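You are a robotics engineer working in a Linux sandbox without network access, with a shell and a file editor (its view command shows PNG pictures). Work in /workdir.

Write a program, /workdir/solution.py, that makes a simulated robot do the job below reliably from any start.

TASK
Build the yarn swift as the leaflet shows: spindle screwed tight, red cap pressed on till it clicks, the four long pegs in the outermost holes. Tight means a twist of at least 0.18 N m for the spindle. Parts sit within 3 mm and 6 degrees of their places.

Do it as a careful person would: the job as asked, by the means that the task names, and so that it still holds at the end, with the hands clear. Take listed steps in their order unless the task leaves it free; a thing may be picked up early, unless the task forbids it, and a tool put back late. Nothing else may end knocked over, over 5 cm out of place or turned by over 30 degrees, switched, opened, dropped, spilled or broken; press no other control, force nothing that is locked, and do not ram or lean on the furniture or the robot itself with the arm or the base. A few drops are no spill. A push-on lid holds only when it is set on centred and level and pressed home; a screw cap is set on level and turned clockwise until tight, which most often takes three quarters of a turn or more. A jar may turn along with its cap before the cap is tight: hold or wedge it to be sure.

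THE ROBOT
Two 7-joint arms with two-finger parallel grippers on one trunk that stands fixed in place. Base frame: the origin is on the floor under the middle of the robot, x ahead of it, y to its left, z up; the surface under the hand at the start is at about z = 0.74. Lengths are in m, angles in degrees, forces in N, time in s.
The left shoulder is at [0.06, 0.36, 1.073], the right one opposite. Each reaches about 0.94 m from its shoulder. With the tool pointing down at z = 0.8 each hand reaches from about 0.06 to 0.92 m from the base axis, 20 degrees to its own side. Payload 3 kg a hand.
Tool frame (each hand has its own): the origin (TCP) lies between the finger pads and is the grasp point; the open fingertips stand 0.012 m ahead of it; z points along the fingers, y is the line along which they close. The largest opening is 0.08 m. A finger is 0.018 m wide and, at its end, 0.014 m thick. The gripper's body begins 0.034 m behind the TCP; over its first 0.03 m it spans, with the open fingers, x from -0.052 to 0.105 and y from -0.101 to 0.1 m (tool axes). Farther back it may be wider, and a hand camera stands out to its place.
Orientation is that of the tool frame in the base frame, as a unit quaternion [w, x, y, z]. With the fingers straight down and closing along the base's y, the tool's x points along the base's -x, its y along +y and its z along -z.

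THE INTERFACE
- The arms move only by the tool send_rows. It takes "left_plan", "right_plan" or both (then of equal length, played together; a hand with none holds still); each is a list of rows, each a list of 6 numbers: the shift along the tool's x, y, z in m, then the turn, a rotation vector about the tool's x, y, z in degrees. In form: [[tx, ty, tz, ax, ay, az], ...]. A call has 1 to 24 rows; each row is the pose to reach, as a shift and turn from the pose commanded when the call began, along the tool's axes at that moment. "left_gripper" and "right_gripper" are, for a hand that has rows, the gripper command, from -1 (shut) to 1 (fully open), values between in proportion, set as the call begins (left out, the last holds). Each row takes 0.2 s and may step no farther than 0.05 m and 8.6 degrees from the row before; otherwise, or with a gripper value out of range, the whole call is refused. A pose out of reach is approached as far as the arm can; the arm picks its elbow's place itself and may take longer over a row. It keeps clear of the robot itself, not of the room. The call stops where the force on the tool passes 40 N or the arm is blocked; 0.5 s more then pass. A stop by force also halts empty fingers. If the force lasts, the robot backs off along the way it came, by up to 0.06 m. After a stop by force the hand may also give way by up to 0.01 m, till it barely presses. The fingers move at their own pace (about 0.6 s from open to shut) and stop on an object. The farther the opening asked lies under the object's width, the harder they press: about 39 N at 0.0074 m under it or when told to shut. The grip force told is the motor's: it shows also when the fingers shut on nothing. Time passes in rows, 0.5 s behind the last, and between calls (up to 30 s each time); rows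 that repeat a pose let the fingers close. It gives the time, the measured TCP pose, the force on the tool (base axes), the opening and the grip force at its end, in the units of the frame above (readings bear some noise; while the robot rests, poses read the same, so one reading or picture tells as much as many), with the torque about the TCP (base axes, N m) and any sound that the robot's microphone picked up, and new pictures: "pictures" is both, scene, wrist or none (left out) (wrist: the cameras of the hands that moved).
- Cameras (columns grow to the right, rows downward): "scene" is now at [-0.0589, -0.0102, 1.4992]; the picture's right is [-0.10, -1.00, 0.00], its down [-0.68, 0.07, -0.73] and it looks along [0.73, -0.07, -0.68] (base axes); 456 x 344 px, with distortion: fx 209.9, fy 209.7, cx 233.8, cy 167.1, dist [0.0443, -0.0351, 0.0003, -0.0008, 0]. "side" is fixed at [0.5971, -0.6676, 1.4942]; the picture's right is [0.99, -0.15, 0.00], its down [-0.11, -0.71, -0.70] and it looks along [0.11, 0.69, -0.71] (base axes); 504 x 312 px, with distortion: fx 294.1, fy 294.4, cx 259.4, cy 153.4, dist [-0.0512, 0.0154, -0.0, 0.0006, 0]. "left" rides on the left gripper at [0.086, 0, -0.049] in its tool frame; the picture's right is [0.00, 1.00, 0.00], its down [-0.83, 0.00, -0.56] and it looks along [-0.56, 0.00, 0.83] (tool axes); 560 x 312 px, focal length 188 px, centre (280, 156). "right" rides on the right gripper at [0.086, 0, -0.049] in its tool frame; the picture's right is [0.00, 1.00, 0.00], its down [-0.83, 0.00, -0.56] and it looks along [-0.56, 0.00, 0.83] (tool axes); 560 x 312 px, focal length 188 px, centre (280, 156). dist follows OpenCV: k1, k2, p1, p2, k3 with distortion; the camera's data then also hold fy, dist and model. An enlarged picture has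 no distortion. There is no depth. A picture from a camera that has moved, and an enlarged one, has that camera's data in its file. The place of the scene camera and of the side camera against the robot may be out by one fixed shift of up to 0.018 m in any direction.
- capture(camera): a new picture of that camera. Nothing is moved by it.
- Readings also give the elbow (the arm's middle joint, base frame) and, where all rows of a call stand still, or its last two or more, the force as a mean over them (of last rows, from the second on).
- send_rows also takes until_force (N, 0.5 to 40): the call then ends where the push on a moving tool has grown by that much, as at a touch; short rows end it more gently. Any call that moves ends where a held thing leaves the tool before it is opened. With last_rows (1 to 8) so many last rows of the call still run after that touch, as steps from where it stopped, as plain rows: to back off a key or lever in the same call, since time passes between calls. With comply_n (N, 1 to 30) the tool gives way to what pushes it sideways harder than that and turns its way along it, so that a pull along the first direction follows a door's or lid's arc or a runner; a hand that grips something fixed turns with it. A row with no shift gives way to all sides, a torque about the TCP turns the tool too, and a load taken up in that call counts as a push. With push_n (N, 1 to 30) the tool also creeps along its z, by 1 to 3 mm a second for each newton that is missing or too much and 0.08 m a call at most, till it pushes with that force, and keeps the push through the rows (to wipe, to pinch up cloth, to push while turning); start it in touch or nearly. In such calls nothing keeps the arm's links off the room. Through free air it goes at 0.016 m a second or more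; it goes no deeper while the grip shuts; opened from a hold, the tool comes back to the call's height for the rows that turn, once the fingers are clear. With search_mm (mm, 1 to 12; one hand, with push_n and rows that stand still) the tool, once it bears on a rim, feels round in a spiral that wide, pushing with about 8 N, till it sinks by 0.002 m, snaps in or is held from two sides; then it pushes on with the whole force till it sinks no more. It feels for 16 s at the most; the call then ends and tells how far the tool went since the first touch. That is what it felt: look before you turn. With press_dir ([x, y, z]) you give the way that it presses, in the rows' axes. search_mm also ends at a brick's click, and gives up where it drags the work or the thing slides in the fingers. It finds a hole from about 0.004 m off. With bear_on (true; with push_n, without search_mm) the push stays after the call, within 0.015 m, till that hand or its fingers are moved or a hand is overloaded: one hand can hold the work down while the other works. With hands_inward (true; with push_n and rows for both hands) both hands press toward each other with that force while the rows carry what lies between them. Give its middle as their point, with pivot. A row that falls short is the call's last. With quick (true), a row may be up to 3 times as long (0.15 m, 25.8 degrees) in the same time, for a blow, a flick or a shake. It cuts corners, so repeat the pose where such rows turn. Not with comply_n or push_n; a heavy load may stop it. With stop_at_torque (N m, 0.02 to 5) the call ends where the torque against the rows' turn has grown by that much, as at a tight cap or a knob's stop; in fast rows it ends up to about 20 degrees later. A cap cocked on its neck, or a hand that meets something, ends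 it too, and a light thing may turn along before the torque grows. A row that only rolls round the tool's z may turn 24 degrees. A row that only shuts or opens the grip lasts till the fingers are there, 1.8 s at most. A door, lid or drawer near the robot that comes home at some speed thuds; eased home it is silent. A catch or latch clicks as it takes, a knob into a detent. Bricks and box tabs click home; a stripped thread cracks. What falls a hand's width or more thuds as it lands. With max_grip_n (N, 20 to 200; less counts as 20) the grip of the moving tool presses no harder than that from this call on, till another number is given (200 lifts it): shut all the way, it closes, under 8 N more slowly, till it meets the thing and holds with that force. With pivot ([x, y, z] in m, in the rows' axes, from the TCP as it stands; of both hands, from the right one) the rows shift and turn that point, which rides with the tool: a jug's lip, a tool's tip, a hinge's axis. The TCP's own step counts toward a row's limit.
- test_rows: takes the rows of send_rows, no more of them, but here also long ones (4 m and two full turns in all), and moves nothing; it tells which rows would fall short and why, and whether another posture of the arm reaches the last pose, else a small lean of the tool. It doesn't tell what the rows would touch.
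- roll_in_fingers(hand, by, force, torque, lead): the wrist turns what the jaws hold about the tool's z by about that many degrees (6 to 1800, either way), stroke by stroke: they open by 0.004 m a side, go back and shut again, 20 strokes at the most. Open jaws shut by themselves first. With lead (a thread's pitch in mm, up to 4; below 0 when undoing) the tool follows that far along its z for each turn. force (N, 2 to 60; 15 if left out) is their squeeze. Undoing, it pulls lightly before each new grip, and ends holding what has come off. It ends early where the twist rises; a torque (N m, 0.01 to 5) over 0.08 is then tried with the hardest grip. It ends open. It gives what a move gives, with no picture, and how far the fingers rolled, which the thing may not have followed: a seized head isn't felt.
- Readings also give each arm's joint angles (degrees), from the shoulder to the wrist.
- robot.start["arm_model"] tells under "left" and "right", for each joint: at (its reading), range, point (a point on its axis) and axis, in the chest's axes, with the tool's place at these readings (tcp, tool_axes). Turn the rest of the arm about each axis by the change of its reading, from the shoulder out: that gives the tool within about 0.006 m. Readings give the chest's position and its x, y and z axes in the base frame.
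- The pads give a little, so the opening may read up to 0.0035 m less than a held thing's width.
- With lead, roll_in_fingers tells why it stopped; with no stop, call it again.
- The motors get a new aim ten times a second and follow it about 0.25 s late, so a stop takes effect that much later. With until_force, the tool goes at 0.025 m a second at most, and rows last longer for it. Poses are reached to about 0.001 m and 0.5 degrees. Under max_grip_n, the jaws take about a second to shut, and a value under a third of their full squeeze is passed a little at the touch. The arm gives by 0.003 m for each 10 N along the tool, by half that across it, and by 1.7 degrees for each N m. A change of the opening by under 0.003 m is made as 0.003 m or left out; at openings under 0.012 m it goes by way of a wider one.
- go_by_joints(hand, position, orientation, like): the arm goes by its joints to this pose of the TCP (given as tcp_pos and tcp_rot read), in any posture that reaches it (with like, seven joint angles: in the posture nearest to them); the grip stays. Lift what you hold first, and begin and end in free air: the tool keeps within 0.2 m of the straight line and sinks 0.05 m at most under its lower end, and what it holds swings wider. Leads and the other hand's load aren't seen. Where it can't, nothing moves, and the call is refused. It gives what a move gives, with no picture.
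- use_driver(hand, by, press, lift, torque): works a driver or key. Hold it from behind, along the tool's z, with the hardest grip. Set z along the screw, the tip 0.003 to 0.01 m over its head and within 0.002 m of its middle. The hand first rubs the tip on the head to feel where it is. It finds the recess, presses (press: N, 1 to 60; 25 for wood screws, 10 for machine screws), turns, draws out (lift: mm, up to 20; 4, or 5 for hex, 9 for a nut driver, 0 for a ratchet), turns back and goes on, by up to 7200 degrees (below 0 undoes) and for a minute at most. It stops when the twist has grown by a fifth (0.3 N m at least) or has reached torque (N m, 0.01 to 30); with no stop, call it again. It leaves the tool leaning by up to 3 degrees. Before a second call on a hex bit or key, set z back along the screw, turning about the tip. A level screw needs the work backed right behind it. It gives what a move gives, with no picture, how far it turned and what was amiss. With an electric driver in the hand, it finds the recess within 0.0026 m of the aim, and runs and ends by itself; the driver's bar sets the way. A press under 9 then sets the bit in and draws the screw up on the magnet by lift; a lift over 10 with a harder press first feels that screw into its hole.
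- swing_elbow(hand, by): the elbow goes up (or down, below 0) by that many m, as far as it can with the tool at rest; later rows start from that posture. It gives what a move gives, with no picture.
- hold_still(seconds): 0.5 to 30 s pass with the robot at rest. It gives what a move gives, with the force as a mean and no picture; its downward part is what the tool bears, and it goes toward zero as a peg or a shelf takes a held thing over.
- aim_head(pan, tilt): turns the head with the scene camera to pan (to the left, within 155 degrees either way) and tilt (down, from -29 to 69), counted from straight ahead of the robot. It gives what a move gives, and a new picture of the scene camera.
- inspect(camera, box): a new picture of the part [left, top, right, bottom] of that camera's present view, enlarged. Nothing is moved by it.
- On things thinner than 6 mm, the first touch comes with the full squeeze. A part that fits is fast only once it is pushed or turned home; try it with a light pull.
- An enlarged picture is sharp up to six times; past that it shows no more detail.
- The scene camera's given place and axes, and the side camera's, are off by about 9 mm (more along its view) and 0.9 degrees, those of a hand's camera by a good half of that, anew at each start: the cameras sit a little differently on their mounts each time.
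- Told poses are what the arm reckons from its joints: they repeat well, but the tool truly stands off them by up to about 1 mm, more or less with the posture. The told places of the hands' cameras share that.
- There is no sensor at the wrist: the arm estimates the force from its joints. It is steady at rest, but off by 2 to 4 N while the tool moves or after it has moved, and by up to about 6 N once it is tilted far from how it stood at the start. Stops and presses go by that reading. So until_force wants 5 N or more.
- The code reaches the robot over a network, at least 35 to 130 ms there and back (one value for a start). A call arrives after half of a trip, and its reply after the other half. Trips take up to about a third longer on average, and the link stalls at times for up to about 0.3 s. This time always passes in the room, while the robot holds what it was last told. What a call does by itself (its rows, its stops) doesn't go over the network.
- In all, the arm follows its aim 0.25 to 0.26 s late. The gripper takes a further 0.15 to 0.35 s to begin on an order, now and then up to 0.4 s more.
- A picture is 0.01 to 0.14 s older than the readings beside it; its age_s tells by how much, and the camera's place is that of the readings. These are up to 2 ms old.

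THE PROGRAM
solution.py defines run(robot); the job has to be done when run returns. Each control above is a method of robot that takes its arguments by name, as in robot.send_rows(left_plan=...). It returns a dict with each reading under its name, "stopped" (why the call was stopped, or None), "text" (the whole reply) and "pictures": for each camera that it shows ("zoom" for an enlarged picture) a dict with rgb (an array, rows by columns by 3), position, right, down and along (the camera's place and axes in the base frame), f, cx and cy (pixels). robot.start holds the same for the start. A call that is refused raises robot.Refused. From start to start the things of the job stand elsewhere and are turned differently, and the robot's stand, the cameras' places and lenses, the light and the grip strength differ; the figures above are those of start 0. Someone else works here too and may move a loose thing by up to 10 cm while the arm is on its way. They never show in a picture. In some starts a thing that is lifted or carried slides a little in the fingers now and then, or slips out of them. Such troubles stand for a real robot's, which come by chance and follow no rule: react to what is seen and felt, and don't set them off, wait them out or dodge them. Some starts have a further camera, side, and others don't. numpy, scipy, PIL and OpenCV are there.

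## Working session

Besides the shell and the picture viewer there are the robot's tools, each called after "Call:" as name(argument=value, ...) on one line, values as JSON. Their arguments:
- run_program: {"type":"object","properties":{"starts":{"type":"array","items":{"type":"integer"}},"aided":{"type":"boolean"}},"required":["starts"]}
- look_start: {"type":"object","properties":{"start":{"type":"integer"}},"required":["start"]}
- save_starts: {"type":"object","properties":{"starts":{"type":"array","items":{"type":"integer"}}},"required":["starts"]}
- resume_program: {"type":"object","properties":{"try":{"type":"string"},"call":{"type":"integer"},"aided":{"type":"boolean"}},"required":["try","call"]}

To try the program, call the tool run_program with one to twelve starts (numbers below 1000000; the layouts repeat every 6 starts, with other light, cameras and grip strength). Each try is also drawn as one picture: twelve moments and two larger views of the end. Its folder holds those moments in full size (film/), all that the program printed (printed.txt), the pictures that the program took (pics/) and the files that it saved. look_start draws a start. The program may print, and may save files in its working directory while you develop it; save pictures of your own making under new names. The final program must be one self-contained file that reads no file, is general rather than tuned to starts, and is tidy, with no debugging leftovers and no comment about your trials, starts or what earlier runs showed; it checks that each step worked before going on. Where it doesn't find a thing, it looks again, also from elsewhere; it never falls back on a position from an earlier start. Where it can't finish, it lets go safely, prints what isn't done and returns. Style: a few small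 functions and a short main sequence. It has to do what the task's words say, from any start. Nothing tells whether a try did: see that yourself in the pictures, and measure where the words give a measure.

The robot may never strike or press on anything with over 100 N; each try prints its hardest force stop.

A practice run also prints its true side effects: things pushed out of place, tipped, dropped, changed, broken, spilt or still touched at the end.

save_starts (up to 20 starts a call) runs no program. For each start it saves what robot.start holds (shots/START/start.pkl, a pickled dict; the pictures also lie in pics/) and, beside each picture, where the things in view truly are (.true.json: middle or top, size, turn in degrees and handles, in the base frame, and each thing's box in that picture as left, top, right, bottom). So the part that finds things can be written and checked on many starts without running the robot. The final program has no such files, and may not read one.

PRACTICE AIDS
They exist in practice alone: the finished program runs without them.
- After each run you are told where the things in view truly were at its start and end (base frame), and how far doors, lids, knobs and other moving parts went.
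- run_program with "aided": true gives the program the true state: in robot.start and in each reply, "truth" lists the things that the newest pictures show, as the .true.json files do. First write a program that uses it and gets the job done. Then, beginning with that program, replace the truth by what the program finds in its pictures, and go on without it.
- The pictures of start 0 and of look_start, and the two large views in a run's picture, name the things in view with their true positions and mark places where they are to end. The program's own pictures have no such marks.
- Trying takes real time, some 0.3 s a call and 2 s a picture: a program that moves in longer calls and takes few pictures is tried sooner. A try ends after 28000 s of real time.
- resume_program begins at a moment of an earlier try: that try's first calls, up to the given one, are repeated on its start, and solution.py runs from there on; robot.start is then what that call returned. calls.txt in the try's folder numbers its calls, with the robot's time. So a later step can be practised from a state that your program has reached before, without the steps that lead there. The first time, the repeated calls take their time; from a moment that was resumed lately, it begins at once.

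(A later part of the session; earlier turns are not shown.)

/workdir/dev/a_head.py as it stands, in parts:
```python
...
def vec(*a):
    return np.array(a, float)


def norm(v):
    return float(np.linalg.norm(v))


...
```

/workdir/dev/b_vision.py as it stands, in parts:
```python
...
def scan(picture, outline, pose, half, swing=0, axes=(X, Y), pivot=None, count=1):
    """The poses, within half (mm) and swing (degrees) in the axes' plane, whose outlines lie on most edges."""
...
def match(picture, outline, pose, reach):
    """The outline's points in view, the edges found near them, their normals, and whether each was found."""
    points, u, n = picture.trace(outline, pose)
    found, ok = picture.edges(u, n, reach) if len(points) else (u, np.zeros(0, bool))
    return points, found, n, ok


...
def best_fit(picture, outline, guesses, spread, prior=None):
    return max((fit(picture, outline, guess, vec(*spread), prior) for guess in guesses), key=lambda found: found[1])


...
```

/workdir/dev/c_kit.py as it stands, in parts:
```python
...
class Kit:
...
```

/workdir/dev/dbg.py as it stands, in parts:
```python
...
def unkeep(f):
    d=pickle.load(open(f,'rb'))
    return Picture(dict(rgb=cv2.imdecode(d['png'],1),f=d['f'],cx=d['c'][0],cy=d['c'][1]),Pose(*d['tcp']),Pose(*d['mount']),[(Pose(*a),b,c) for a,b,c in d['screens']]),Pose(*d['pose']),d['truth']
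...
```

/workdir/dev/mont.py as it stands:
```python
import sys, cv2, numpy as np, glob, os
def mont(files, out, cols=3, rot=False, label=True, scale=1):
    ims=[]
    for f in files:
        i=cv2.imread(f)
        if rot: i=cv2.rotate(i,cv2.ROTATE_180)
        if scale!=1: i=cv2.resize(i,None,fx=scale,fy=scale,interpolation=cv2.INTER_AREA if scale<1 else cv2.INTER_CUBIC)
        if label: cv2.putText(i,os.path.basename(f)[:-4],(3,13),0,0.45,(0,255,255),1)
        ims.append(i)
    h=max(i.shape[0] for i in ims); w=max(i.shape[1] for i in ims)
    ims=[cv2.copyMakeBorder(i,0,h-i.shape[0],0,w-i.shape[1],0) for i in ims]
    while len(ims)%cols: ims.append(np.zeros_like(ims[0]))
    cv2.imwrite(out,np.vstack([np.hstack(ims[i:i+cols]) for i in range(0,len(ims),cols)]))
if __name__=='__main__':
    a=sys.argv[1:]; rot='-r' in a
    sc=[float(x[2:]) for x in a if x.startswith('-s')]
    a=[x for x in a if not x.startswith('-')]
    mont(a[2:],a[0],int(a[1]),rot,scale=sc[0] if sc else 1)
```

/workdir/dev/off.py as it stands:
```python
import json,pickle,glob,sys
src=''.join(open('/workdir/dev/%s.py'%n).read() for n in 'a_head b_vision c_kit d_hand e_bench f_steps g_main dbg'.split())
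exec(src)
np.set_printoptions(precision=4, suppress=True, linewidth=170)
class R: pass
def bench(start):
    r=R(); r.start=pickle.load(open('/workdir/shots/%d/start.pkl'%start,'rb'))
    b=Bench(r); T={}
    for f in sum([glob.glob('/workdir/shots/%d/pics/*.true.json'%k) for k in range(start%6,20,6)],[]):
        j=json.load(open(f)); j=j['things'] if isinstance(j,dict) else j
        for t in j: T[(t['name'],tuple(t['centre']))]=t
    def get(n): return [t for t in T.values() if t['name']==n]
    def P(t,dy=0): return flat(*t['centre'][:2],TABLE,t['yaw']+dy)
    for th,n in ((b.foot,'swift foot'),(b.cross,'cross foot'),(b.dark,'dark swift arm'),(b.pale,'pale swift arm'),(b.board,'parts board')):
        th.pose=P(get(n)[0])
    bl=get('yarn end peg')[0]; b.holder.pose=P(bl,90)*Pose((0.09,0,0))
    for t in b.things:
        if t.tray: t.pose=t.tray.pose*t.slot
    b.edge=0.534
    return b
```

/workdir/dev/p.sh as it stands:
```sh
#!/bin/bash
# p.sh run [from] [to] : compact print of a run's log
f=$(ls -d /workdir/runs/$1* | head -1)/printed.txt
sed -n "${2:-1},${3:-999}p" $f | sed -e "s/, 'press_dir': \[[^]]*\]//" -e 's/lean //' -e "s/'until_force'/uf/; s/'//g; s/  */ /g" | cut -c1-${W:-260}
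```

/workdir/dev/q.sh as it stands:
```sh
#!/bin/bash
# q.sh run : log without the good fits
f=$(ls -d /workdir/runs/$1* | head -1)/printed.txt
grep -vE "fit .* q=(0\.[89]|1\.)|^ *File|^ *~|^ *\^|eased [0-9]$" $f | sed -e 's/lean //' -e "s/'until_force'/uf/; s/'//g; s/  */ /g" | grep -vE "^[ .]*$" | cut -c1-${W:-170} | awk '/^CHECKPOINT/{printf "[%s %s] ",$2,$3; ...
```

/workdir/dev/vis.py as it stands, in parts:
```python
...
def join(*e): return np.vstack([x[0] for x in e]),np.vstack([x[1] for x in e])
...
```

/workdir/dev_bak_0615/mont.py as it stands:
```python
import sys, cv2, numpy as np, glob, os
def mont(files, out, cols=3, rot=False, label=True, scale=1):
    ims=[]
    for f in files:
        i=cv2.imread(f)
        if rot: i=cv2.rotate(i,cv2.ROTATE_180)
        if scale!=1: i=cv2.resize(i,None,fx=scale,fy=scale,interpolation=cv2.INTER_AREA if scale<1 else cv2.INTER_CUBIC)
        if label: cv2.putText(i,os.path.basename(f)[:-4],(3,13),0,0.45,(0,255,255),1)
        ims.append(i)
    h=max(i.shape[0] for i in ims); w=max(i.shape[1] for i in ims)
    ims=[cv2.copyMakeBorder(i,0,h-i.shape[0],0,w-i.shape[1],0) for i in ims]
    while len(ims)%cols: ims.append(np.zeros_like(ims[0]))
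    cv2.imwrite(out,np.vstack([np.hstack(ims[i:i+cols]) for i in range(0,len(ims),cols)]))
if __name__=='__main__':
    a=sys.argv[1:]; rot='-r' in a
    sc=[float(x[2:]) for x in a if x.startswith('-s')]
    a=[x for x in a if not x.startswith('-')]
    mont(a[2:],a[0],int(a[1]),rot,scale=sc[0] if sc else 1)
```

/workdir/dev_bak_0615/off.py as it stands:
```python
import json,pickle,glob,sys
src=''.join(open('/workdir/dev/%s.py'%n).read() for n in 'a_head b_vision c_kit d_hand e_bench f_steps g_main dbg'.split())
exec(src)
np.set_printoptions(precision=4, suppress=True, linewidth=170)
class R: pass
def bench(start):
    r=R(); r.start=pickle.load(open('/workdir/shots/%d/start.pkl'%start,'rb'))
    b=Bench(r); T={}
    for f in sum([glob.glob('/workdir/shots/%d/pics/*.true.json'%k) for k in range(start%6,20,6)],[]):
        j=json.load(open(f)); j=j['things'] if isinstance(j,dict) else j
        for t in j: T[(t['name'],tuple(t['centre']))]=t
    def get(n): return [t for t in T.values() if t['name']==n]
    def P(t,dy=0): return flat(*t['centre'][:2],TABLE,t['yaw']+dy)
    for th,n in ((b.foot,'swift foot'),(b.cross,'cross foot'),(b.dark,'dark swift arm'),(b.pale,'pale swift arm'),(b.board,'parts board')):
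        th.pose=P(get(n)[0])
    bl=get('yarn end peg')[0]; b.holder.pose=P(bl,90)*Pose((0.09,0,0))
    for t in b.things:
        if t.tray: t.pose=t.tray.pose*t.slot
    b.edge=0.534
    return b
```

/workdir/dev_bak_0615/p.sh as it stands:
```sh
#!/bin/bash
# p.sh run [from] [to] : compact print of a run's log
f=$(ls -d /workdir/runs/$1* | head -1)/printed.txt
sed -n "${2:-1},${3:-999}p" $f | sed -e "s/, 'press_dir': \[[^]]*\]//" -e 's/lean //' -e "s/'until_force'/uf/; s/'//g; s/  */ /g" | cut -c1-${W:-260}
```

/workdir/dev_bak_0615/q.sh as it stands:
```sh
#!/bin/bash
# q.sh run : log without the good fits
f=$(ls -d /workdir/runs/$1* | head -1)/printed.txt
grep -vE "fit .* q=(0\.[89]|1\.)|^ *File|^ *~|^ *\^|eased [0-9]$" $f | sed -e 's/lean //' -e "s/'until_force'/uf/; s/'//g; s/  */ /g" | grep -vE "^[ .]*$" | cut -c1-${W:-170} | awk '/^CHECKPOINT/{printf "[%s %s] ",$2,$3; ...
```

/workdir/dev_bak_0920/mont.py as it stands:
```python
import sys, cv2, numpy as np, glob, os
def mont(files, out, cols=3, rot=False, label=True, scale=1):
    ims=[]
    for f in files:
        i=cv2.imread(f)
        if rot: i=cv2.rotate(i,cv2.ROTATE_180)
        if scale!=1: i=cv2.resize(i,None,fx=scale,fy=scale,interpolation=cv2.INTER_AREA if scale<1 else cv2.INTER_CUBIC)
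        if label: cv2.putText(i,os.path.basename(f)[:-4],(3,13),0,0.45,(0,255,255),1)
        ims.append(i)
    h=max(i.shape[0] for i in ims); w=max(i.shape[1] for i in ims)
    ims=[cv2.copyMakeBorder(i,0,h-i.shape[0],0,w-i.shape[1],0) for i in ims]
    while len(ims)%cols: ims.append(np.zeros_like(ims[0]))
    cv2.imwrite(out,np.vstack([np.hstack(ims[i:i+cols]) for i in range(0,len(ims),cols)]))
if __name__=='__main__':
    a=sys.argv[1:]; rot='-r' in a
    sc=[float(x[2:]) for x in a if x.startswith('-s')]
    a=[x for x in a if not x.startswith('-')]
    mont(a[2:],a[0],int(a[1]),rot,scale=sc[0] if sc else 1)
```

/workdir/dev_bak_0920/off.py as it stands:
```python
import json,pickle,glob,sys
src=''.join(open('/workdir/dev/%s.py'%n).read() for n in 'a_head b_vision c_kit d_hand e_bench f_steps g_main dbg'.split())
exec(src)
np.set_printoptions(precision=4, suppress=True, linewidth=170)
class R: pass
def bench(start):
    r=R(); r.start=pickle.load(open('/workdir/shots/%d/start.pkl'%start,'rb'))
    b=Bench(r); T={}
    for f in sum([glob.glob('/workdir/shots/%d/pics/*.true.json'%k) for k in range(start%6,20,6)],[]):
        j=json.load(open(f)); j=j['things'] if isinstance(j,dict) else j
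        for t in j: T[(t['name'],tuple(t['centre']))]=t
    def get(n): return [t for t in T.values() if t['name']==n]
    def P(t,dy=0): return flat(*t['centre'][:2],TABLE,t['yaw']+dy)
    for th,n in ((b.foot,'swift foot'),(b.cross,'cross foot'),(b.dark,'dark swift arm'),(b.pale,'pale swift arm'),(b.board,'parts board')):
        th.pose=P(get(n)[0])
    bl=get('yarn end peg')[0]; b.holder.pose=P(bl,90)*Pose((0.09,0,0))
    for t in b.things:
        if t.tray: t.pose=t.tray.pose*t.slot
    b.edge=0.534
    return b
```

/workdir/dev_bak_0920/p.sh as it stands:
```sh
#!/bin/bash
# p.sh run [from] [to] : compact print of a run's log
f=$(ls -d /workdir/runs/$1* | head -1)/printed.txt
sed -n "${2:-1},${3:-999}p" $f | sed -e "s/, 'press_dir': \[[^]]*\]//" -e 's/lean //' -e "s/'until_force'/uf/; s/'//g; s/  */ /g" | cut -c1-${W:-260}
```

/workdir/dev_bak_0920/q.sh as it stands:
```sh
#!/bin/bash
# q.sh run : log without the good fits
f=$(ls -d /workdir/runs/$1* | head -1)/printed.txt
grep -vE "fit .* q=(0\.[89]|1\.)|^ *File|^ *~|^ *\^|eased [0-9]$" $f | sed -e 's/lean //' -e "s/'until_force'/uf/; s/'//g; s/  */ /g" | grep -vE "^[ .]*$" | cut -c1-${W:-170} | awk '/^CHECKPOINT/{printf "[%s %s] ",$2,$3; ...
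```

View /workdir/start0/pics/000_side.png

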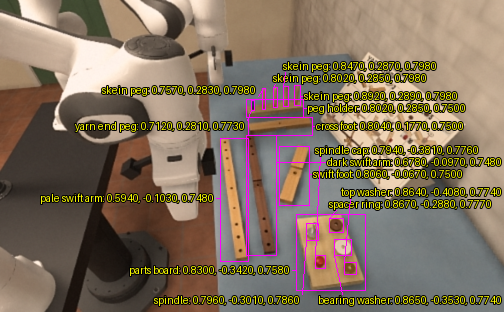

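```bash
cd /workdir; W=200 dev/p.sh 053_start5 1 24; echo; W=200 dev/p.sh 053_start4 1 40; echo; W=200 dev/q.sh 053_start3 | head -30
```

```text
 calibrate 0.94
 calibrate 0.91
 calibrate 0.97
 calibrate 0.98
 fit 1 parts board q=0.95 (0.8193 -0.3602 0.7399 yaw 120.55 0.00) true [0.819, -0.361] bot 0.740 yaw -60.0 tilt 0 [0.95]
 fit 2 dark arm q=0.83 (0.6628 -0.0038 0.7398 yaw 91.02 0.12) true [0.664, -0.003] bot 0.740 yaw -89.0 tilt 0 [0.83]
 fit 3 pale arm q=0.84 (0.5998 -0.0596 0.7400 yaw 92.28 0.05) true [0.601, -0.059] bot 0.740 yaw -88.0 tilt 0 [0.84]
 fit 4 cross foot q=0.98 (0.8501 0.1823 0.7400 yaw 1.01 0.02) true [0.85, 0.182] bot 0.740 yaw 1.0 tilt 0 [0.69, 0.28, 0.98]
 fit 5 swift foot q=0.96 (0.7677 -0.0481 0.7399 yaw 89.54 0.05) true [0.769, -0.048] bot 0.740 yaw -91.0 tilt 0 [0.50, 0.96]
 fit 6 peg holder q=0.78 (0.8112 0.3277 0.7400 yaw 167.46 0.03) true [0.81, 0.326] bot 0.740 yaw -102.0 tilt 0 [0.78]
 fit 7 pale arm q=0.98 (0.6001 -0.0590 0.7405 yaw 92.35 0.16) true [0.601, -0.059] bot 0.740 yaw -88.0 tilt 0
 fit 8 held pale arm q=0.97 (0.5701 -0.4392 0.7460 yaw 90.10 0.80) true [0.57, -0.44] bot 0.746 yaw -90.0 tilt 0
 fit 9 pale arm q=0.98 (0.5712 -0.4401 0.7406 yaw 90.13 0.03) true [0.571, -0.44] bot 0.740 yaw -90.0 tilt 0
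CHECKPOINT p1 34
 fit 10 dark arm q=0.98 (0.6635 -0.0025 0.7392 yaw 91.09 0.01) true [0.664, -0.003] bot 0.740 yaw -89.0 tilt 0
 fit 11 held dark arm q=0.98 (0.6371 -0.4406 0.7469 yaw 90.42 0.18) true [0.637, -0.441] bot 0.747 yaw -90.0 tilt 0
 fit 12 dark arm q=0.98 (0.6359 -0.4405 0.7392 yaw 89.84 0.06) true [0.636, -0.441] bot 0.740 yaw -90.0 tilt 0
CHECKPOINT p2 47
 fit 13 swift foot q=0.93 (0.7687 -0.0475 0.7399 yaw 89.41 0.06) true [0.769, -0.048] bot 0.740 yaw -91.0 tilt 0
 fit 14 held swift foot q=0.96 (0.6706 -0.0306 0.7450 yaw 90.40 0.26) true [0.671, -0.031] bot 0.745 yaw -90.0 tilt 0
 fit 15 swift foot q=0.99 (0.6713 -0.0293 0.7401 yaw 89.80 0.08) true [0.671, -0.03] bot 0.740 yaw -90.0 tilt 0
CHECKPOINT foot 61
 fit 16 cross foot q=0.97 (0.8497 0.1819 0.7406 yaw 1.06 0.08) true [0.85, 0.182] bot 0.740 yaw 1.0 tilt 0
 #68 t=129 l p=[0.8153 0.1809 0.7732] F=[-0.5 1.5 0.5] T=[-0.23, -0.19, 0.03] op=0.0520 {uf: 10} [stopped in row 5 (left hand): touch]

 calibrate 0.98
 calibrate 0.98
 calibrate 0.96
 calibrate 0.94
 fit 1 parts board q=0.97 (0.8059 -0.3225 0.7400 yaw 83.98 0.01) true [0.806, -0.323] bot 0.740 yaw -96.0 tilt 0 [0.97]
 fit 2 dark arm q=0.96 (0.6802 -0.0600 0.7400 yaw 90.01 0.02) true [0.68, -0.06] bot 0.740 yaw -90.0 tilt 0 [0.96]
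 fit 3 pale arm q=0.99 (0.6222 -0.0279 0.7401 yaw 87.45 0.04) true [0.622, -0.028] bot 0.740 yaw -93.0 tilt 0 [0.99]
 fit 4 swift foot q=0.98 (0.8232 -0.0526 0.7400 yaw 81.21 0.02) true [0.823, -0.053] bot 0.740 yaw -99.0 tilt 0 [0.53, 0.98, 0.78]
 fit 5 cross foot q=0.98 (0.8892 0.2053 0.7400 yaw 1.05 0.00) true [0.89, 0.205] bot 0.740 yaw 1.0 tilt 0 [0.67, 0.98]
 fit 6 peg holder q=0.77 (0.7047 0.3120 0.7400 yaw -1.29 0.01) true [0.705, 0.311] bot 0.740 yaw -91.0 tilt 0 [0.77]
 fit 7 pale arm q=0.92 (0.6221 -0.0282 0.7408 yaw 87.46 0.02) true [0.622, -0.028] bot 0.740 yaw -93.0 tilt 0
 fit 8 held pale arm q=0.97 (0.5717 -0.4404 0.7448 yaw 89.70 0.30) true [0.572, -0.44] bot 0.744 yaw -90.0 tilt 0
 fit 9 pale arm q=0.92 (0.5712 -0.4400 0.7407 yaw 90.21 0.08) true [0.571, -0.44] bot 0.740 yaw -90.0 tilt 0
CHECKPOINT p1 35
 fit 10 dark arm q=0.98 (0.6800 -0.0598 0.7397 yaw 90.00 0.03) true [0.68, -0.06] bot 0.740 yaw -90.0 tilt 0
 fit 11 held dark arm q=0.96 (0.6360 -0.4396 0.7449 yaw 89.93 0.39) true [0.636, -0.44] bot 0.744 yaw -90.0 tilt 1
 fit 12 dark arm q=0.98 (0.6364 -0.4398 0.7396 yaw 90.00 0.01) true [0.636, -0.44] bot 0.740 yaw -90.0 tilt 0
CHECKPOINT p2 49
 fit 13 swift foot q=0.98 (0.8231 -0.0529 0.7403 yaw 81.29 0.11) true [0.823, -0.053] bot 0.740 yaw -99.0 tilt 0
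swift foot: the swift foot cannot be reached: the hand meets something
CHECKPOINT trouble58 58
 #59 t=105 r p=[ 0.7915 -0.1178 1.0402] F=[ 1.4 -0.9 1.4] T=[-0.12, 0.25, 0.28] op=0.0799 {} [right hand out of reach, approached as far as the arm can: row 13 (row 13: the arm is stretched; short by 
swift foot: the right hand was stopped on its way
CHECKPOINT trouble59 59
swift foot: the right hand was stopped on its way
CHECKPOINT trouble60 60
swift foot: the right hand was stopped on its way
CHECKPOINT trouble61 61
FAILED foot
 .

 calibrate 0.97
 calibrate 0.98
 calibrate 0.97
 calibrate 0.99
 fit 2 dark arm q=0.71 (0.6807 -0.1141 0.7399 yaw 91.21 0.03) true [0.681, -0.11] bot 0.740 yaw -89.0 tilt 0 [0.71]
 fit 3 pale arm q=0.59 (0.6202 -0.0099 0.7400 yaw 89.79 0.00) true [0.621, -0.006] bot 0.740 yaw -90.0 tilt 0 [0.59]
 fit 5 cross foot q=0.75 (0.8026 0.1949 0.7400 yaw 9.02 0.01) true [0.802, 0.193] bot 0.740 yaw 9.0 tilt 0 [0.41, 0.75]
[p1 36] clear the dark arm away: the dark arm slipped out of the fingers
[trouble43 43]  fit 12 dark arm q=0.33 (0.6627 -0.2943 0.7399 yaw 90.50 0.05) true [0.663, -0.252] bot 0.740 yaw -90.0 tilt 0 [0.33]
 fit 13 dark arm q=0.78 (0.6623 -0.2542 0.7399 yaw 90.50 0.04) true [0.663, -0.252] bot 0.740 yaw -90.0 tilt 0 [0.78]
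 fit 14 pale arm q=0.77 (0.5739 -0.4417 0.7402 yaw 89.38 0.07) true [0.574, -0.439] bot 0.740 yaw -91.0 tilt 0 [0.77]
 fit 16 cross foot q=0.58 (0.8130 -0.0029 0.7400 yaw 125.71 0.03) true [0.802, 0.193] bot 0.740 yaw 9.0 tilt 0 [0.57, 0.58]
 fit 17 swift foot q=0.49 (0.8014 0.1943 0.7400 yaw 8.89 0.02) true [0.815, 0.003] bot 0.740 yaw -55.0 tilt 0 [0.49]
 fit 18 swift foot q=0.52 (0.8014 0.1944 0.7400 yaw 8.90 0.02) true [0.815, 0.003] bot 0.740 yaw -55.0 tilt 0 [0.52]
 fit 19 swift foot q=0.25 (0.9790 0.7405 0.7400 yaw 179.77 0.00) true [0.815, 0.003] bot 0.740 yaw -55.0 tilt 0 [0.25]
[p2 77] swift foot: no way to grip the swift foot
[trouble82 82]  fit 24 parts board q=0.61 (0.8197 -0.2947 0.7400 yaw -99.38 0.09) true [0.818, -0.291] bot 0.740 yaw -100.0 tilt 0 [0.61]
 fit 25 dark arm q=0.40 (0.6467 -0.4436 0.7401 yaw 89.75 0.02) true [0.645, -0.44] bot 0.740 yaw -91.0 tilt 0 [0.40]
 fit 26 dark arm q=0.40 (0.6467 -0.4436 0.7401 yaw 89.75 0.02) true [0.645, -0.44] bot 0.740 yaw -91.0 tilt 0 [0.40]
 fit 27 dark arm q=0.30 (0.6492 0.7171 0.7400 yaw -0.00 0.00) true [0.645, -0.44] bot 0.740 yaw -91.0 tilt 0 [0.30]
 fit 28 pale arm q=0.49 (0.5754 -0.4427 0.7401 yaw 89.43 0.02) true [0.574, -0.439] bot 0.740 yaw -91.0 tilt 0 [0.49]
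 fit 29 pale arm q=0.48 (0.5755 -0.4427 0.7401 yaw 89.42 0.03) true [0.574, -0.439] bot 0.740 yaw -91.0 tilt 0 [0.48]
 fit 30 pale arm q=0.25 (0.7015 0.1575 0.7400 yaw 10.45 0.01) true [0.574, -0.439] bot 0.740 yaw -91.0 tilt 0 [0.25]
[foot 113] [cross 134]  fit 42 spindle q=0.77 (0.7893 -0.2469 0.7456 yaw -99.43 0.29) true [0.79, -0.245] bot 0.746 yaw -100.0 tilt 0
spindle set in: the spindle test drop 0.46
[trouble149 149]  fit 44 dark arm q=0.64 (0.6453 -0.4436 0.7401 yaw 89.66 0.02) true [0.645, -0.44] bot 0.740 yaw -91.0 tilt 0 [0.64]
 fit 45 pale arm q=0.54 (0.5743 -0.4426 0.7401 yaw 89.32 0.03) true [0.574, -0.439] bot 0.740 yaw -91.0 tilt 0 [0.54]
 fit 46 pale arm q=0.55 (0.5743 -0.4426 0.7401 yaw 89.34 0.03) true [0.574, -0.439] bot 0.740 yaw -91.0 tilt 0 [0.55]
 fit 47 pale arm q=0.22 (1.0089 0.7387 0.7400 yaw -0.08 0.00) true [0.574, -0.439] bot 0.740 yaw -91.0 tilt 0 [0.22]
 fit 50 spindle q=0.11 (0.7716 -0.2330 0.7460 yaw -104.90 0.81) true [0.721, -0.152] bot 0.740 yaw -99.0 tilt 0 find
```

```bash
cd /workdir; W=200 dev/p.sh 053_start5 25 60; python dev/mont.py pics/a.png 2 runs/053_start3/fit003.jpg runs/053_start3/fit025.jpg runs/053_start3/fit028.jpg runs/053_start3/fit016.jpg 2>&1 | tail -1; ls runs/053_start3 | head -20
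```

```text
cross foot: the cross foot cannot be reached: the hand meets something
CHECKPOINT trouble69 69
 fit 17 parts board q=0.97 (0.8192 -0.3605 0.7400 yaw -59.43 0.02) true [0.819, -0.361] bot 0.740 yaw -60.0 tilt 0 [0.97]
 fit 18 dark arm q=0.99 (0.6357 -0.4419 0.7400 yaw 89.75 0.05) true [0.636, -0.441] bot 0.740 yaw -90.0 tilt 0 [0.99]
 fit 19 pale arm q=0.76 (0.5714 -0.4415 0.7401 yaw 90.05 0.02) true [0.571, -0.44] bot 0.740 yaw -90.0 tilt 0 [0.76]
 fit 20 peg holder q=0.88 (0.8106 0.3267 0.7400 yaw -12.37 0.01) true [0.81, 0.326] bot 0.740 yaw -102.0 tilt 0 [0.88, 0.54]
 fit 21 cross foot q=0.38 (0.8923 0.2036 0.7400 yaw 1.05 0.01) true [0.899, 0.203] bot 0.740 yaw 1.0 tilt 0 [0.38]
 fit 22 cross foot q=0.96 (0.8989 0.2038 0.7400 yaw 1.05 0.01) true [0.899, 0.203] bot 0.740 yaw 1.0 tilt 0 [0.96]
 fit 23 swift foot q=0.95 (0.6703 -0.0290 0.7394 yaw 89.74 0.34) true [0.671, -0.03] bot 0.740 yaw -90.0 tilt 0 find
 fit 24 cross foot q=0.97 (0.8987 0.2038 0.7405 yaw 0.97 0.07) true [0.899, 0.203] bot 0.740 yaw 1.0 tilt 0
cross foot: the cross foot slipped out of the fingers
CHECKPOINT trouble93 93
 fit 25 parts board q=0.65 (0.8189 -0.3602 0.7400 yaw -59.32 0.02) [0.65]
 fit 26 dark arm q=0.88 (0.6357 -0.4420 0.7401 yaw 89.81 0.17) true [0.636, -0.441] bot 0.740 yaw -90.0 tilt 0 [0.88]
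 fit 27 pale arm q=0.76 (0.5712 -0.4418 0.7401 yaw 90.15 0.14) true [0.571, -0.44] bot 0.740 yaw -90.0 tilt 0 [0.76]
 fit 28 cross foot q=0.64 (0.8148 0.3223 0.7400 yaw -12.50 0.02) true [0.899, 0.203] bot 0.740 yaw 1.0 tilt 0 [0.61, 0.64]
 fit 29 peg holder q=0.58 (0.8941 0.2094 0.7400 yaw 0.70 0.01) true [0.81, 0.326] bot 0.740 yaw -102.0 tilt 0 [0.58]
 fit 30 swift foot q=0.95 (0.6710 -0.0290 0.7394 yaw 89.81 0.42) true [0.671, -0.03] bot 0.740 yaw -90.0 tilt 0 find
 fit 31 cross foot q=0.45 (0.8125 0.3207 0.7399 yaw -12.47 0.13) true [0.899, 0.203] bot 0.740 yaw 1.0 tilt 0
 #116 t=216 l p=[0.7866 0.3284 0.814 ] F=[ 0.1 1.1 -1. ] T=[-0.17, 0.0, 0.07] op=0.0517 {} [stopped in row 6 (left hand): the force on the tool passed its limit at 47 N (the readings are from after th
 #117 t=218 l p=[0.7852 0.3285 0.8054] F=[0. 0.4 1.4] T=[-0.07, -0.1, 0.06] op=0.0517 {uf: 10} [stopped in row 5 (left hand): touch]
cross foot: the cross foot cannot be reached: the hand meets something
CHECKPOINT trouble118 118
 #120 t=227 l p=[0.5702 0.2204 1.0408] F=[-1.1 1.6 -0.7] T=[-0.32, -0.21, -0.09] op=0.0796 {} [heard: thud, thud]
 fit 32 parts board q=0.98 (0.8194 -0.3604 0.7400 yaw -59.43 0.04) true [0.819, -0.361] bot 0.740 yaw -60.0 tilt 0 [0.98]
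 fit 33 dark arm q=0.99 (0.6357 -0.4419 0.7401 yaw 89.76 0.12) true [0.636, -0.441] bot 0.740 yaw -90.0 tilt 0 [0.99]
 fit 34 pale arm q=0.87 (0.5711 -0.4414 0.7401 yaw 90.10 0.09) true [0.571, -0.44] bot 0.740 yaw -90.0 tilt 0 [0.87]
 fit 35 cross foot q=0.98 (0.8984 0.2049 0.7400 yaw 0.87 0.01) true [0.899, 0.203] bot 0.740 yaw 1.0 tilt 0 [0.50, 0.98]
 fit 36 peg holder q=0.84 (0.8105 0.3281 0.7400 yaw -12.41 0.03) true [0.81, 0.326] bot 0.740 yaw -102.0 tilt 0 [0.84]
 fit 37 swift foot q=0.96 (0.6702 -0.0294 0.7390 yaw 89.75 0.31) true [0.671, -0.03] bot 0.740 yaw -90.0 tilt 0 find
 fit 38 cross foot q=0.97 (0.8984 0.2037 0.7403 yaw 0.77 0.12) true [0.899, 0.203] bot 0.740 yaw 1.0 tilt 0
 fit 39 held cross foot q=0.93 (0.6708 0.0298 0.7896 yaw -0.16 0.45) true [0.671, 0.03] bot 0.789 yaw 0.0 tilt 0
 fit 40 held cross foot q=0.93 (0.6708 0.0309 0.7700 yaw -0.16 0.42) true [0.671, 0.031] bot 0.769 yaw 0.0 tilt 0
 fit 41 swift foot q=0.91 (0.6714 -0.0291 0.7399 yaw 89.56 0.49) true [0.671, -0.03] bot 0.740 yaw -90.0 tilt 0
 fit 42 cross foot q=0.95 (0.6803 -0.0196 0.7405 yaw -0.38 0.25) true [0.681, -0.02] bot 0.740 yaw 0.0 tilt 0
CHECKPOINT cross 157
calls.txt
ck_cross.pkl
ck_foot.pkl
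ck_p1.pkl
ck_p2.pkl
ck_trouble149.pkl
ck_trouble189.pkl
ck_trouble232.pkl
ck_trouble277.pkl
ck_trouble43.pkl
ck_trouble82.pkl
film
film.png
fit001.jpg
fit001.pkl
fit002.jpg
fit002.pkl
fit003.jpg
fit003.pkl
fit004.jpg
```

View /workdir/pics/a.png

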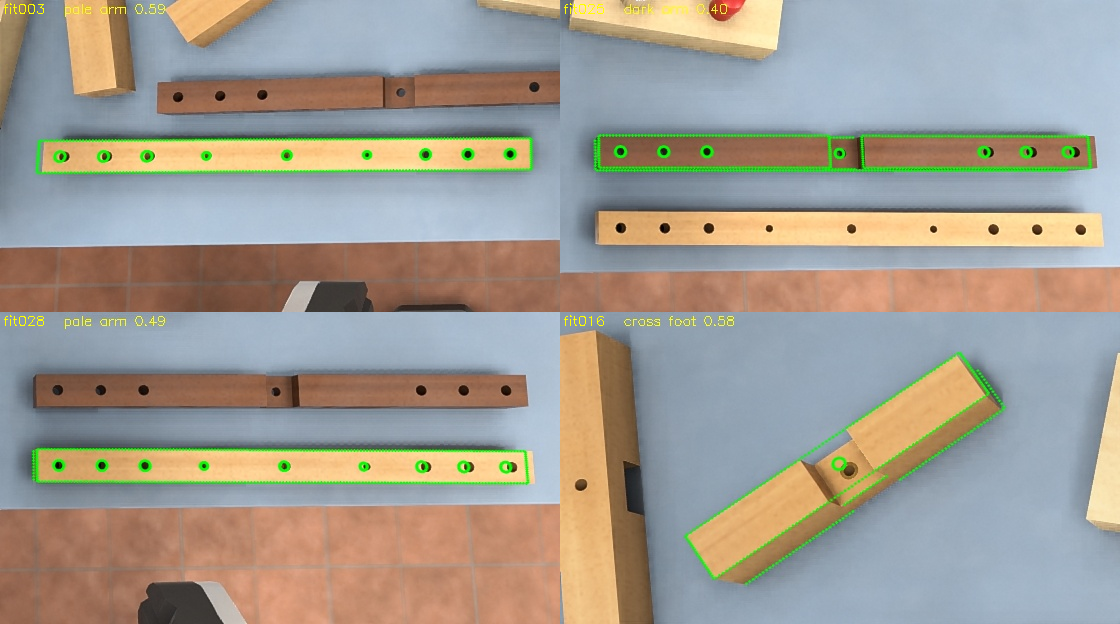

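```bash
cd /workdir; cat > dev/t_id.py <<'E'
exec(open('/workdir/dev/off.py').read())
import re
k=Kit()
for run in sys.argv[1:]:
  for line in open('/workdir/runs/%s/printed.txt'%run):
    m=re.match(r"\s+fit (\d+) (.*?) q=([\d.]+) .*\[('.*')\]\s*$",line)
    if not m: continue
    n,name=int(m[1]),m[2]
    if n>48: break
    pic,place,truth=unkeep('/workdir/runs/%s/fit%03d.pkl'%(run,n))
    things=[t for t in k.things if t.name==name]
    if name in('peg holder','swift foot','cross foot'): things=[k.holder,k.foot,k.cross]
    out=[]
    for sp in ((20,20,.1,.05,.05,9),(20,20,3,.5,.5,9)):
        r=[best_fit(pic,t.outline,scan(pic,t.outline,place,40,6,count=3),sp) for t in things]
        b=max(r,key=lambda f:f[1])
        out.append(' '.join('%.2f'%f[1] for f in r)+' (%.3f %.3f %.3f)'%tuple(b[0].p))
    near=min((t for t in truth or [] if t['name'] in('peg holder','swift foot','cross foot','dark swift arm','pale swift arm','parts board')),key=lambda t:norm(vec(*t['centre'][:2])-place.p[:2]),default=dict(name='',centre=[0,0]))
    print(run[4:],n,name,'|',' | '.join(out),'|',near['name'],near['centre'][:2])
E
timeout 550 python dev/t_id.py 053_start3 053_start5
```

```text
Traceback (most recent call last):
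  File "/workdir/dev/t_id.py", line 15, in <module>
    r=[best_fit(pic,t.outline,scan(pic,t.outline,place,40,6,count=3),sp) for t in things]
                              ~~~~^^^^^^^^^^^^^^^^^^^^^^^^^^^^^^^^^^
  File "<string>", line 266, in scan
  File "<string>", line 234, in trace
  File "<string>", line 138, in outline
TypeError: 'str' object is not callable
```

```bash
cd /workdir; sed -i 's/for line in open/for ln in open/; s/\\s\*\$",line)/\\s*$",ln)/' dev/t_id.py; timeout 570 python dev/t_id.py 053_start3 053_start5
```

```text
start3 1 parts board | 0.95 (0.818 -0.294 0.740) | 0.96 (0.818 -0.294 0.740) | parts board [0.818, -0.291]
start3 2 dark arm | 0.71 (0.681 -0.114 0.740) | 0.95 (0.681 -0.114 0.739) | dark swift arm [0.681, -0.11]
start3 3 pale arm | 0.59 (0.620 -0.010 0.740) | 0.99 (0.620 -0.010 0.738) | pale swift arm [0.621, -0.006]
start3 4 swift foot | 0.42 0.81 0.40 (0.813 -0.001 0.740) | 0.43 0.99 0.77 (0.815 0.000 0.737) | swift foot [0.815, 0.003]
start3 5 cross foot | 0.41 0.56 0.75 (0.803 0.195 0.740) | 0.46 0.55 0.78 (0.803 0.195 0.740) | cross foot [0.802, 0.193]
start3 6 peg holder | 0.86 0.35 0.46 (0.687 0.307 0.740) | 0.84 0.40 0.54 (0.687 0.307 0.741) | peg holder [0.686, 0.305]
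start3 11 parts board | 0.98 (0.817 -0.293 0.740) | 0.99 (0.817 -0.292 0.739) | parts board [0.818, -0.291]
start3 12 dark arm | 0.33 (0.663 -0.294 0.740) | 0.35 (0.663 -0.294 0.739) | dark swift arm [0.663, -0.252]
start3 13 dark arm | 0.78 (0.662 -0.254 0.740) | 0.99 (0.662 -0.254 0.739) | dark swift arm [0.663, -0.252]
start3 14 pale arm | 0.77 (0.574 -0.442 0.740) | 0.76 (0.574 -0.441 0.741) | pale swift arm [0.574, -0.439]
start3 15 peg holder | 0.84 0.37 0.54 (0.686 0.306 0.740) | 0.84 0.39 0.57 (0.686 0.306 0.740) | peg holder [0.686, 0.305]
start3 16 cross foot | 0.34 0.57 0.58 (0.813 -0.003 0.740) | 0.34 0.98 0.62 (0.814 0.002 0.736) | swift foot [0.815, 0.003]
start3 17 swift foot | 0.59 0.49 0.96 (0.801 0.194 0.740) | 0.68 0.50 0.97 (0.802 0.194 0.739) | cross foot [0.802, 0.193]
start3 18 swift foot | 0.62 0.52 0.93 (0.801 0.194 0.740) | 0.63 0.55 0.99 (0.802 0.194 0.739) | cross foot [0.802, 0.193]
start3 19 swift foot | 0.39 0.25 0.30 (0.974 0.746 0.740) | 0.39 0.32 0.30 (0.974 0.745 0.740) | peg holder [0.686, 0.305]
start3 24 parts board | 0.61 (0.820 -0.295 0.740) | 0.76 (0.819 -0.293 0.741) | parts board [0.818, -0.291]
start3 25 dark arm | 0.40 (0.647 -0.444 0.740) | 0.96 (0.646 -0.443 0.743) | dark swift arm [0.645, -0.44]
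start3 26 dark arm | 0.40 (0.647 -0.444 0.740) | 0.96 (0.646 -0.443 0.743) | dark swift arm [0.645, -0.44]
start3 27 dark arm | 0.30 (0.649 0.717 0.740) | 0.30 (0.600 0.719 0.739) | peg holder [0.686, 0.305]
start3 28 pale arm | 0.49 (0.575 -0.443 0.740) | 0.99 (0.575 -0.442 0.743) | pale swift arm [0.574, -0.439]
start3 29 pale arm | 0.48 (0.575 -0.443 0.740) | 0.99 (0.575 -0.442 0.744) | pale swift arm [0.574, -0.439]
start3 30 pale arm | 0.25 (0.702 0.158 0.740) | 0.25 (0.710 0.205 0.739) | cross foot [0.802, 0.193]
start3 31 peg holder | 0.89 0.41 0.43 (0.687 0.307 0.740) | 0.90 0.43 0.56 (0.687 0.307 0.741) | peg holder [0.686, 0.305]
start3 32 swift foot | 0.54 0.88 0.57 (0.815 0.005 0.740) | 0.57 0.99 0.83 (0.816 0.004 0.738) | swift foot [0.815, 0.003]
start3 33 cross foot | 0.57 0.51 0.99 (0.803 0.195 0.740) | 0.60 0.51 0.99 (0.803 0.195 0.741) | cross foot [0.802, 0.193]
start3 43 parts board | 0.96 (0.818 -0.294 0.740) | 0.96 (0.818 -0.294 0.740) | parts board [0.818, -0.291]
start3 44 dark arm | 0.64 (0.645 -0.444 0.740) | 0.91 (0.645 -0.443 0.742) | dark swift arm [0.645, -0.44]
start3 45 pale arm | 0.54 (0.574 -0.443 0.740) | 0.99 (0.574 -0.442 0.743) | pale swift arm [0.574, -0.439]
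start3 46 pale arm | 0.55 (0.574 -0.443 0.740) | 0.99 (0.574 -0.442 0.742) | pale swift arm [0.574, -0.439]
start3 47 pale arm | 0.22 (1.009 0.739 0.740) | 0.24 (1.010 0.741 0.738) | peg holder [0.686, 0.305]
start3 48 peg holder | 0.86 0.34 0.52 (0.687 0.307 0.740) | 0.84 0.40 0.64 (0.687 0.307 0.740) | peg holder [0.686, 0.305]
start5 1 parts board | 0.95 (0.819 -0.360 0.740) | 0.96 (0.820 -0.360 0.739) | parts board [0.819, -0.361]
start5 2 dark arm | 0.83 (0.663 -0.004 0.740) | 0.83 (0.663 -0.003 0.739) | dark swift arm [0.664, -0.003]
start5 3 pale arm | 0.84 (0.600 -0.060 0.740) | 0.95 (0.600 -0.059 0.740) | pale swift arm [0.601, -0.059]
start5 4 cross foot | 0.69 0.28 0.98 (0.850 0.182 0.740) | 0.69 0.28 0.98 (0.850 0.182 0.740) | cross foot [0.85, 0.182]
start5 5 swift foot | 0.50 0.96 0.49 (0.768 -0.048 0.740) | 0.50 0.96 0.79 (0.768 -0.047 0.738) | swift foot [0.769, -0.048]
start5 6 peg holder | 0.78 0.37 0.55 (0.811 0.328 0.740) | 0.76 0.41 0.55 (0.811 0.328 0.741) | peg holder [0.81, 0.326]
start5 17 parts board | 0.97 (0.819 -0.360 0.740) | 0.98 (0.819 -0.360 0.740) | parts board [0.819, -0.361]
start5 18 dark arm | 0.99 (0.636 -0.442 0.740) | 0.99 (0.636 -0.442 0.740) | dark swift arm [0.636, -0.441]
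start5 19 pale arm | 0.76 (0.571 -0.441 0.740) | 0.76 (0.571 -0.441 0.741) | pale swift arm [0.571, -0.44]
start5 20 peg holder | 0.88 0.36 0.54 (0.811 0.327 0.740) | 0.90 0.45 0.57 (0.810 0.327 0.741) | peg holder [0.81, 0.326]
start5 21 cross foot | 0.47 0.40 0.38 (0.894 0.208 0.740) | 0.67 0.39 0.34 (0.897 0.205 0.733) | cross foot [0.899, 0.203]
start5 22 cross foot | 0.49 0.39 0.96 (0.899 0.204 0.740) | 0.71 0.39 0.96 (0.900 0.203 0.739) | cross foot [0.899, 0.203]
start5 25 parts board | 0.65 (0.819 -0.360 0.740) | 0.66 (0.819 -0.360 0.740) | dark swift arm [0.636, -0.441]
start5 26 dark arm | 0.88 (0.636 -0.442 0.740) | 0.88 (0.636 -0.442 0.740) | dark swift arm [0.636, -0.441]
start5 27 pale arm | 0.76 (0.571 -0.442 0.740) | 0.84 (0.571 -0.440 0.743) | pale swift arm [0.571, -0.44]
start5 28 cross foot | 0.61 0.40 0.64 (0.815 0.322 0.740) | 0.89 0.51 0.65 (0.811 0.328 0.741) | peg holder [0.81, 0.326]
start5 29 peg holder | 0.58 0.27 0.91 (0.899 0.204 0.740) | 0.58 0.24 0.91 (0.900 0.204 0.740) | cross foot [0.899, 0.203]
start5 32 parts board | 0.98 (0.819 -0.360 0.740) | 0.98 (0.820 -0.361 0.740) | parts board [0.819, -0.361]
start5 33 dark arm | 0.99 (0.636 -0.442 0.740) | 0.99 (0.636 -0.442 0.740) | dark swift arm [0.636, -0.441]
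start5 34 pale arm | 0.87 (0.571 -0.441 0.740) | 0.88 (0.571 -0.441 0.742) | pale swift arm [0.571, -0.44]
start5 35 cross foot | 0.50 0.19 0.98 (0.898 0.205 0.740) | 0.50 0.21 0.94 (0.898 0.205 0.740) | cross foot [0.899, 0.203]
start5 36 peg holder | 0.84 0.33 0.56 (0.810 0.328 0.740) | 0.82 0.35 0.57 (0.810 0.328 0.740) | peg holder [0.81, 0.326]
start5 44 parts board | 0.97 (0.819 -0.361 0.740) | 0.97 (0.819 -0.361 0.740) | parts board [0.819, -0.361]
start5 45 dark arm | 0.99 (0.636 -0.442 0.740) | 0.99 (0.636 -0.442 0.740) | dark swift arm [0.636, -0.441]
start5 46 pale arm | 0.74 (0.571 -0.442 0.740) | 0.74 (0.571 -0.442 0.741) | pale swift arm [0.571, -0.44]
start5 47 peg holder | 0.88 0.37 0.54 (0.810 0.326 0.740) | 0.88 0.43 0.54 (0.809 0.326 0.741) | peg holder [0.81, 0.326]
```

```bash
cd /workdir; grep -H -E "slipped out|not in the fingers|not seen where|cannot be reached" runs/*/printed.txt | sed 's/runs\///; s/\/printed.txt//' | cut -c1-130 | awk '!s[$0]++' | head -70
```

```text
027_start1:set_spindle: the spindle is not seen where it should be
032_start3:stack_arm: the bearing washer is not seen where it should be
032_start3:    raise Trouble(f"the {thing.name} is not seen where it should be")
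032_start3:<run_path>.Trouble: the bearing washer is not seen where it should be
035_start4:stack_arm: the pale arm slipped out of the fingers
035_start4:stack_arm: the pale arm is not seen where it should be
035_start4:    raise Lost(f"the {thing.name} is not seen where it should be")
035_start4:<run_path>.Lost: the pale arm is not seen where it should be
036_start0:stack_arm: the pale arm slipped out of the fingers
036_start0:press_cap: the red cap is not seen where it should be
036_start0:FAILED cap the red cap is not seen where it should be
036_start2:press_cap: the red cap is not seen where it should be
036_start2:FAILED cap the red cap is not seen where it should be
039_start2:    raise Lost(f"the {thing.name} is not seen where it should be")
039_start2:<run_path>.Lost: the skein peg 1 is not seen where it should be
040_start2:set_peg: the hole in the dark arm is not seen where it should be
040_start2:FAILED peg0 the hole in the dark arm is not seen where it should be
041_start2:set_peg: the skein peg 1 is not seen where it should be
041_start2:FAILED peg0 the skein peg 1 is not seen where it should be
042_start2:set_peg: the hole in the pale arm is not seen where it should be
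042_start2:FAILED peg1 the hole in the pale arm is not seen where it should be
044_start9:set_peg: the skein peg 4 slipped out of the fingers
048_start10:cross_feet: the cross foot slipped out of the fingers
048_start10:press_cap: the top washer is not seen where it should be
048_start12:set_peg: the hole in the dark arm is not seen where it should be
048_start12:set_peg: the skein peg 1 is not seen where it should be
048_start12:FAILED peg2 the skein peg 1 is not seen where it should be
048_start14:stack_arm: the pale arm slipped out of the fingers
050_start6:cross foot: the cross foot slipped out of the fingers
050_start6:cross foot: the cross foot is not seen where it should be
052_start7:skein peg 1: the skein peg 1 is not seen where it should be
052_start7:skein peg 1: the skein peg 1 cannot be reached: the hand meets something
053_start2:spindle set in: the spindle is not seen where it should be
053_start3:clear the dark arm away: the dark arm slipped out of the fingers
053_start3:spindle set in: the spindle is not seen where it should be
053_start4:swift foot: the swift foot cannot be reached: the hand meets something
053_start5:cross foot: the cross foot cannot be reached: the hand meets something
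053_start5:cross foot: the cross foot slipped out of the fingers
053_start5:spindle set in: the spindle is not seen where it should be
```

```bash
cd /workdir; for r in 035_start4 036_start0 044_start9 048_start10 048_start14 050_start6 053_start3; do echo "== $r"; grep -B4 -A2 -m1 "slipped out" runs/$r/printed.txt | cut -c1-190; done
```

```text
== 035_start4
  fit 18 dark arm q=0.90 (0.6861 -0.0130 0.7899 yaw 132.03 lean 0.26) true [0.686, -0.013] bot 0.791 yaw -48.0 tilt 0
CHECKPOINT dark 286
  fit 19 pale arm q=1.00 (0.5712 -0.4400 0.7409 yaw 90.21 lean 0.13) true [0.571, -0.44] bot 0.740 yaw -90.0 tilt 0
  fit 20 held pale arm q=1.00 (0.5714 -0.4403 0.7402 yaw 90.20 lean 0.18) true [0.571, -0.44] bot 0.740 yaw -90.0 tilt 0
stack_arm: the pale arm slipped out of the fingers
  fit 21 parts board q=0.88 (0.8055 -0.3224 0.7400 yaw -96.01 lean 0.01) true [0.806, -0.323] bot 0.740 yaw -96.0 tilt 0 0.88
  fit 22 pale arm q=0.30 (0.6146 -0.2670 0.7400 yaw 153.03 lean 0.00) true [0.605, -0.285] bot 0.727 yaw -42.0 tilt 7 0.30
== 036_start0
  fit 49 dark arm q=0.95 (0.6865 -0.0201 0.7896 yaw 123.40 lean 0.98) true [0.686, -0.02] bot 0.791 yaw -57.0 tilt 0
CHECKPOINT dark 298
  fit 50 pale arm q=1.00 (0.5746 -0.4402 0.7401 yaw 89.91 lean 0.07) true [0.575, -0.44] bot 0.740 yaw -91.0 tilt 0
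  fit 51 held pale arm q=0.99 (0.5744 -0.4402 0.7399 yaw 89.88 lean 0.13) true [0.575, -0.44] bot 0.740 yaw -91.0 tilt 0
stack_arm: the pale arm slipped out of the fingers
  fit 52 parts board q=1.00 (0.8298 -0.3446 0.7398 yaw -91.27 lean 0.05) true [0.83, -0.342] bot 0.740 yaw -92.0 tilt 0 1.00
  fit 53 pale arm q=0.78 (0.5743 -0.4435 0.7401 yaw 89.91 lean 0.10) true [0.574, -0.44] bot 0.740 yaw -90.0 tilt 0 0.78
== 044_start9
  fit 89 dark arm q=0.98 (0.6554 -0.0174 0.7901 yaw 0.18 lean 0.10) true [0.655, -0.017] bot 0.791 yaw -180.0 tilt 0
  fit 90 skein peg 2 q=0.87 (0.6532 -0.2276 0.7927 yaw -100.00 lean 0.13) true [0.653, -0.227] bot 0.793 yaw 168.0 tilt 0
  fit 91 skein peg 4 q=0.96 (0.7746 0.2887 0.7462 yaw -6.78 lean 0.25) true [0.775, 0.289] bot 0.746 yaw -100.0 tilt 0
  fit 92 held skein peg 4 q=0.93 (0.7736 0.2874 0.7448 yaw -6.79 lean 0.63) true [0.775, 0.288] bot 0.746 yaw -103.0 tilt 0
set_peg: the skein peg 4 slipped out of the fingers
  fit 93 parts board q=1.00 (0.8170 -0.2921 0.7397 yaw -99.64 lean 0.08) true [0.818, -0.291] bot 0.740 yaw -100.0 tilt 0 1.00
  fit 94 peg holder q=0.90 (0.6861 0.3047 0.7400 yaw -10.51 lean 0.02) true [0.686, 0.305] bot 0.740 yaw -100.0 tilt 0 0.90
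== 048_start10
  fit 18 swift foot q=1.00 (0.6717 -0.0300 0.7401 yaw 89.67 lean 0.08) true [0.671, -0.03] bot 0.740 yaw -90.0 tilt 0
CHECKPOINT foot 71
  fit 19 cross foot q=1.00 (0.8908 0.2051 0.7403 yaw 1.08 lean 0.21) true [0.89, 0.205] bot 0.740 yaw 1.0 tilt 0
  fit 20 held cross foot q=1.00 (0.8905 0.2047 0.7400 yaw 1.07 lean 0.49) true [0.89, 0.205] bot 0.740 yaw 1.0 tilt 0
cross_feet: the cross foot slipped out of the fingers
CHECKPOINT trouble80 80
  fit 21 parts board q=0.99 (0.8057 -0.3236 0.7400 yaw -95.86 lean 0.02) true [0.806, -0.323] bot 0.740 yaw -96.0 tilt 0 0.99
== 048_start14
  fit 59 dark arm q=0.93 (0.6965 -0.0215 0.7906 yaw 104.23 lean 0.40) true [0.696, -0.022] bot 0.791 yaw -76.0 tilt 0
CHECKPOINT dark 369
  fit 60 pale arm q=1.00 (0.5745 -0.4385 0.7403 yaw 90.17 lean 0.06) true [0.574, -0.439] bot 0.740 yaw -90.0 tilt 0
  fit 61 held pale arm q=1.00 (0.5742 -0.4382 0.7401 yaw 90.21 lean 0.22) true [0.574, -0.439] bot 0.740 yaw -90.0 tilt 0
stack_arm: the pale arm slipped out of the fingers
CHECKPOINT trouble376 376
  fit 62 parts board q=0.93 (0.8132 -0.3124 0.7399 yaw -79.05 lean 0.03) true [0.813, -0.311] bot 0.740 yaw -79.0 tilt 0 0.93
== 050_start6
  fit 16 cross foot q=0.97 (0.8031 0.1769 0.7392 yaw 1.82 lean 0.04) true [0.804, 0.177] bot 0.740 yaw 2.0 tilt 0
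  fit 17 held cross foot q=0.93 (0.7012 0.1592 0.7453 yaw 1.78 lean 0.62) true [0.702, 0.16] bot 0.746 yaw 2.0 tilt 0
  fit 18 cross foot q=0.97 (0.7007 0.1603 0.7392 yaw 1.82 lean 0.03) true [0.701, 0.161] bot 0.740 yaw 2.0 tilt 0
  fit 19 cross foot q=0.97 (0.7009 0.1604 0.7391 yaw 1.84 lean 0.06) true [0.701, 0.161] bot 0.740 yaw 2.0 tilt 0
cross foot: the cross foot slipped out of the fingers
CHECKPOINT trouble93 93
  fit 20 parts board q=0.76 (0.8299 -0.3430 0.7400 yaw -91.45 lean 0.06) true [0.83, -0.342] bot 0.740 yaw -92.0 tilt 0 ['0.76']
== 053_start3
  fit 8 held pale arm q=0.97 (0.5745 -0.4399 0.7441 yaw 90.28 lean 0.26) true [0.575, -0.439] bot 0.743 yaw -90.0 tilt 0
  fit 9 pale arm q=0.98 (0.5737 -0.4400 0.7404 yaw 89.75 lean 0.30) true [0.574, -0.439] bot 0.740 yaw -91.0 tilt 0
CHECKPOINT p1 36
  fit 10 dark arm q=0.98 (0.6805 -0.1114 0.7398 yaw 91.44 lean 0.16) true [0.681, -0.11] bot 0.740 yaw -89.0 tilt 0
clear the dark arm away: the dark arm slipped out of the fingers
CHECKPOINT trouble43 43
  fit 11 parts board q=0.98 (0.8169 -0.2926 0.7398 yaw -99.37 lean 0.07) true [0.818, -0.291] bot 0.740 yaw -100.0 tilt 0 ['0.98']
```

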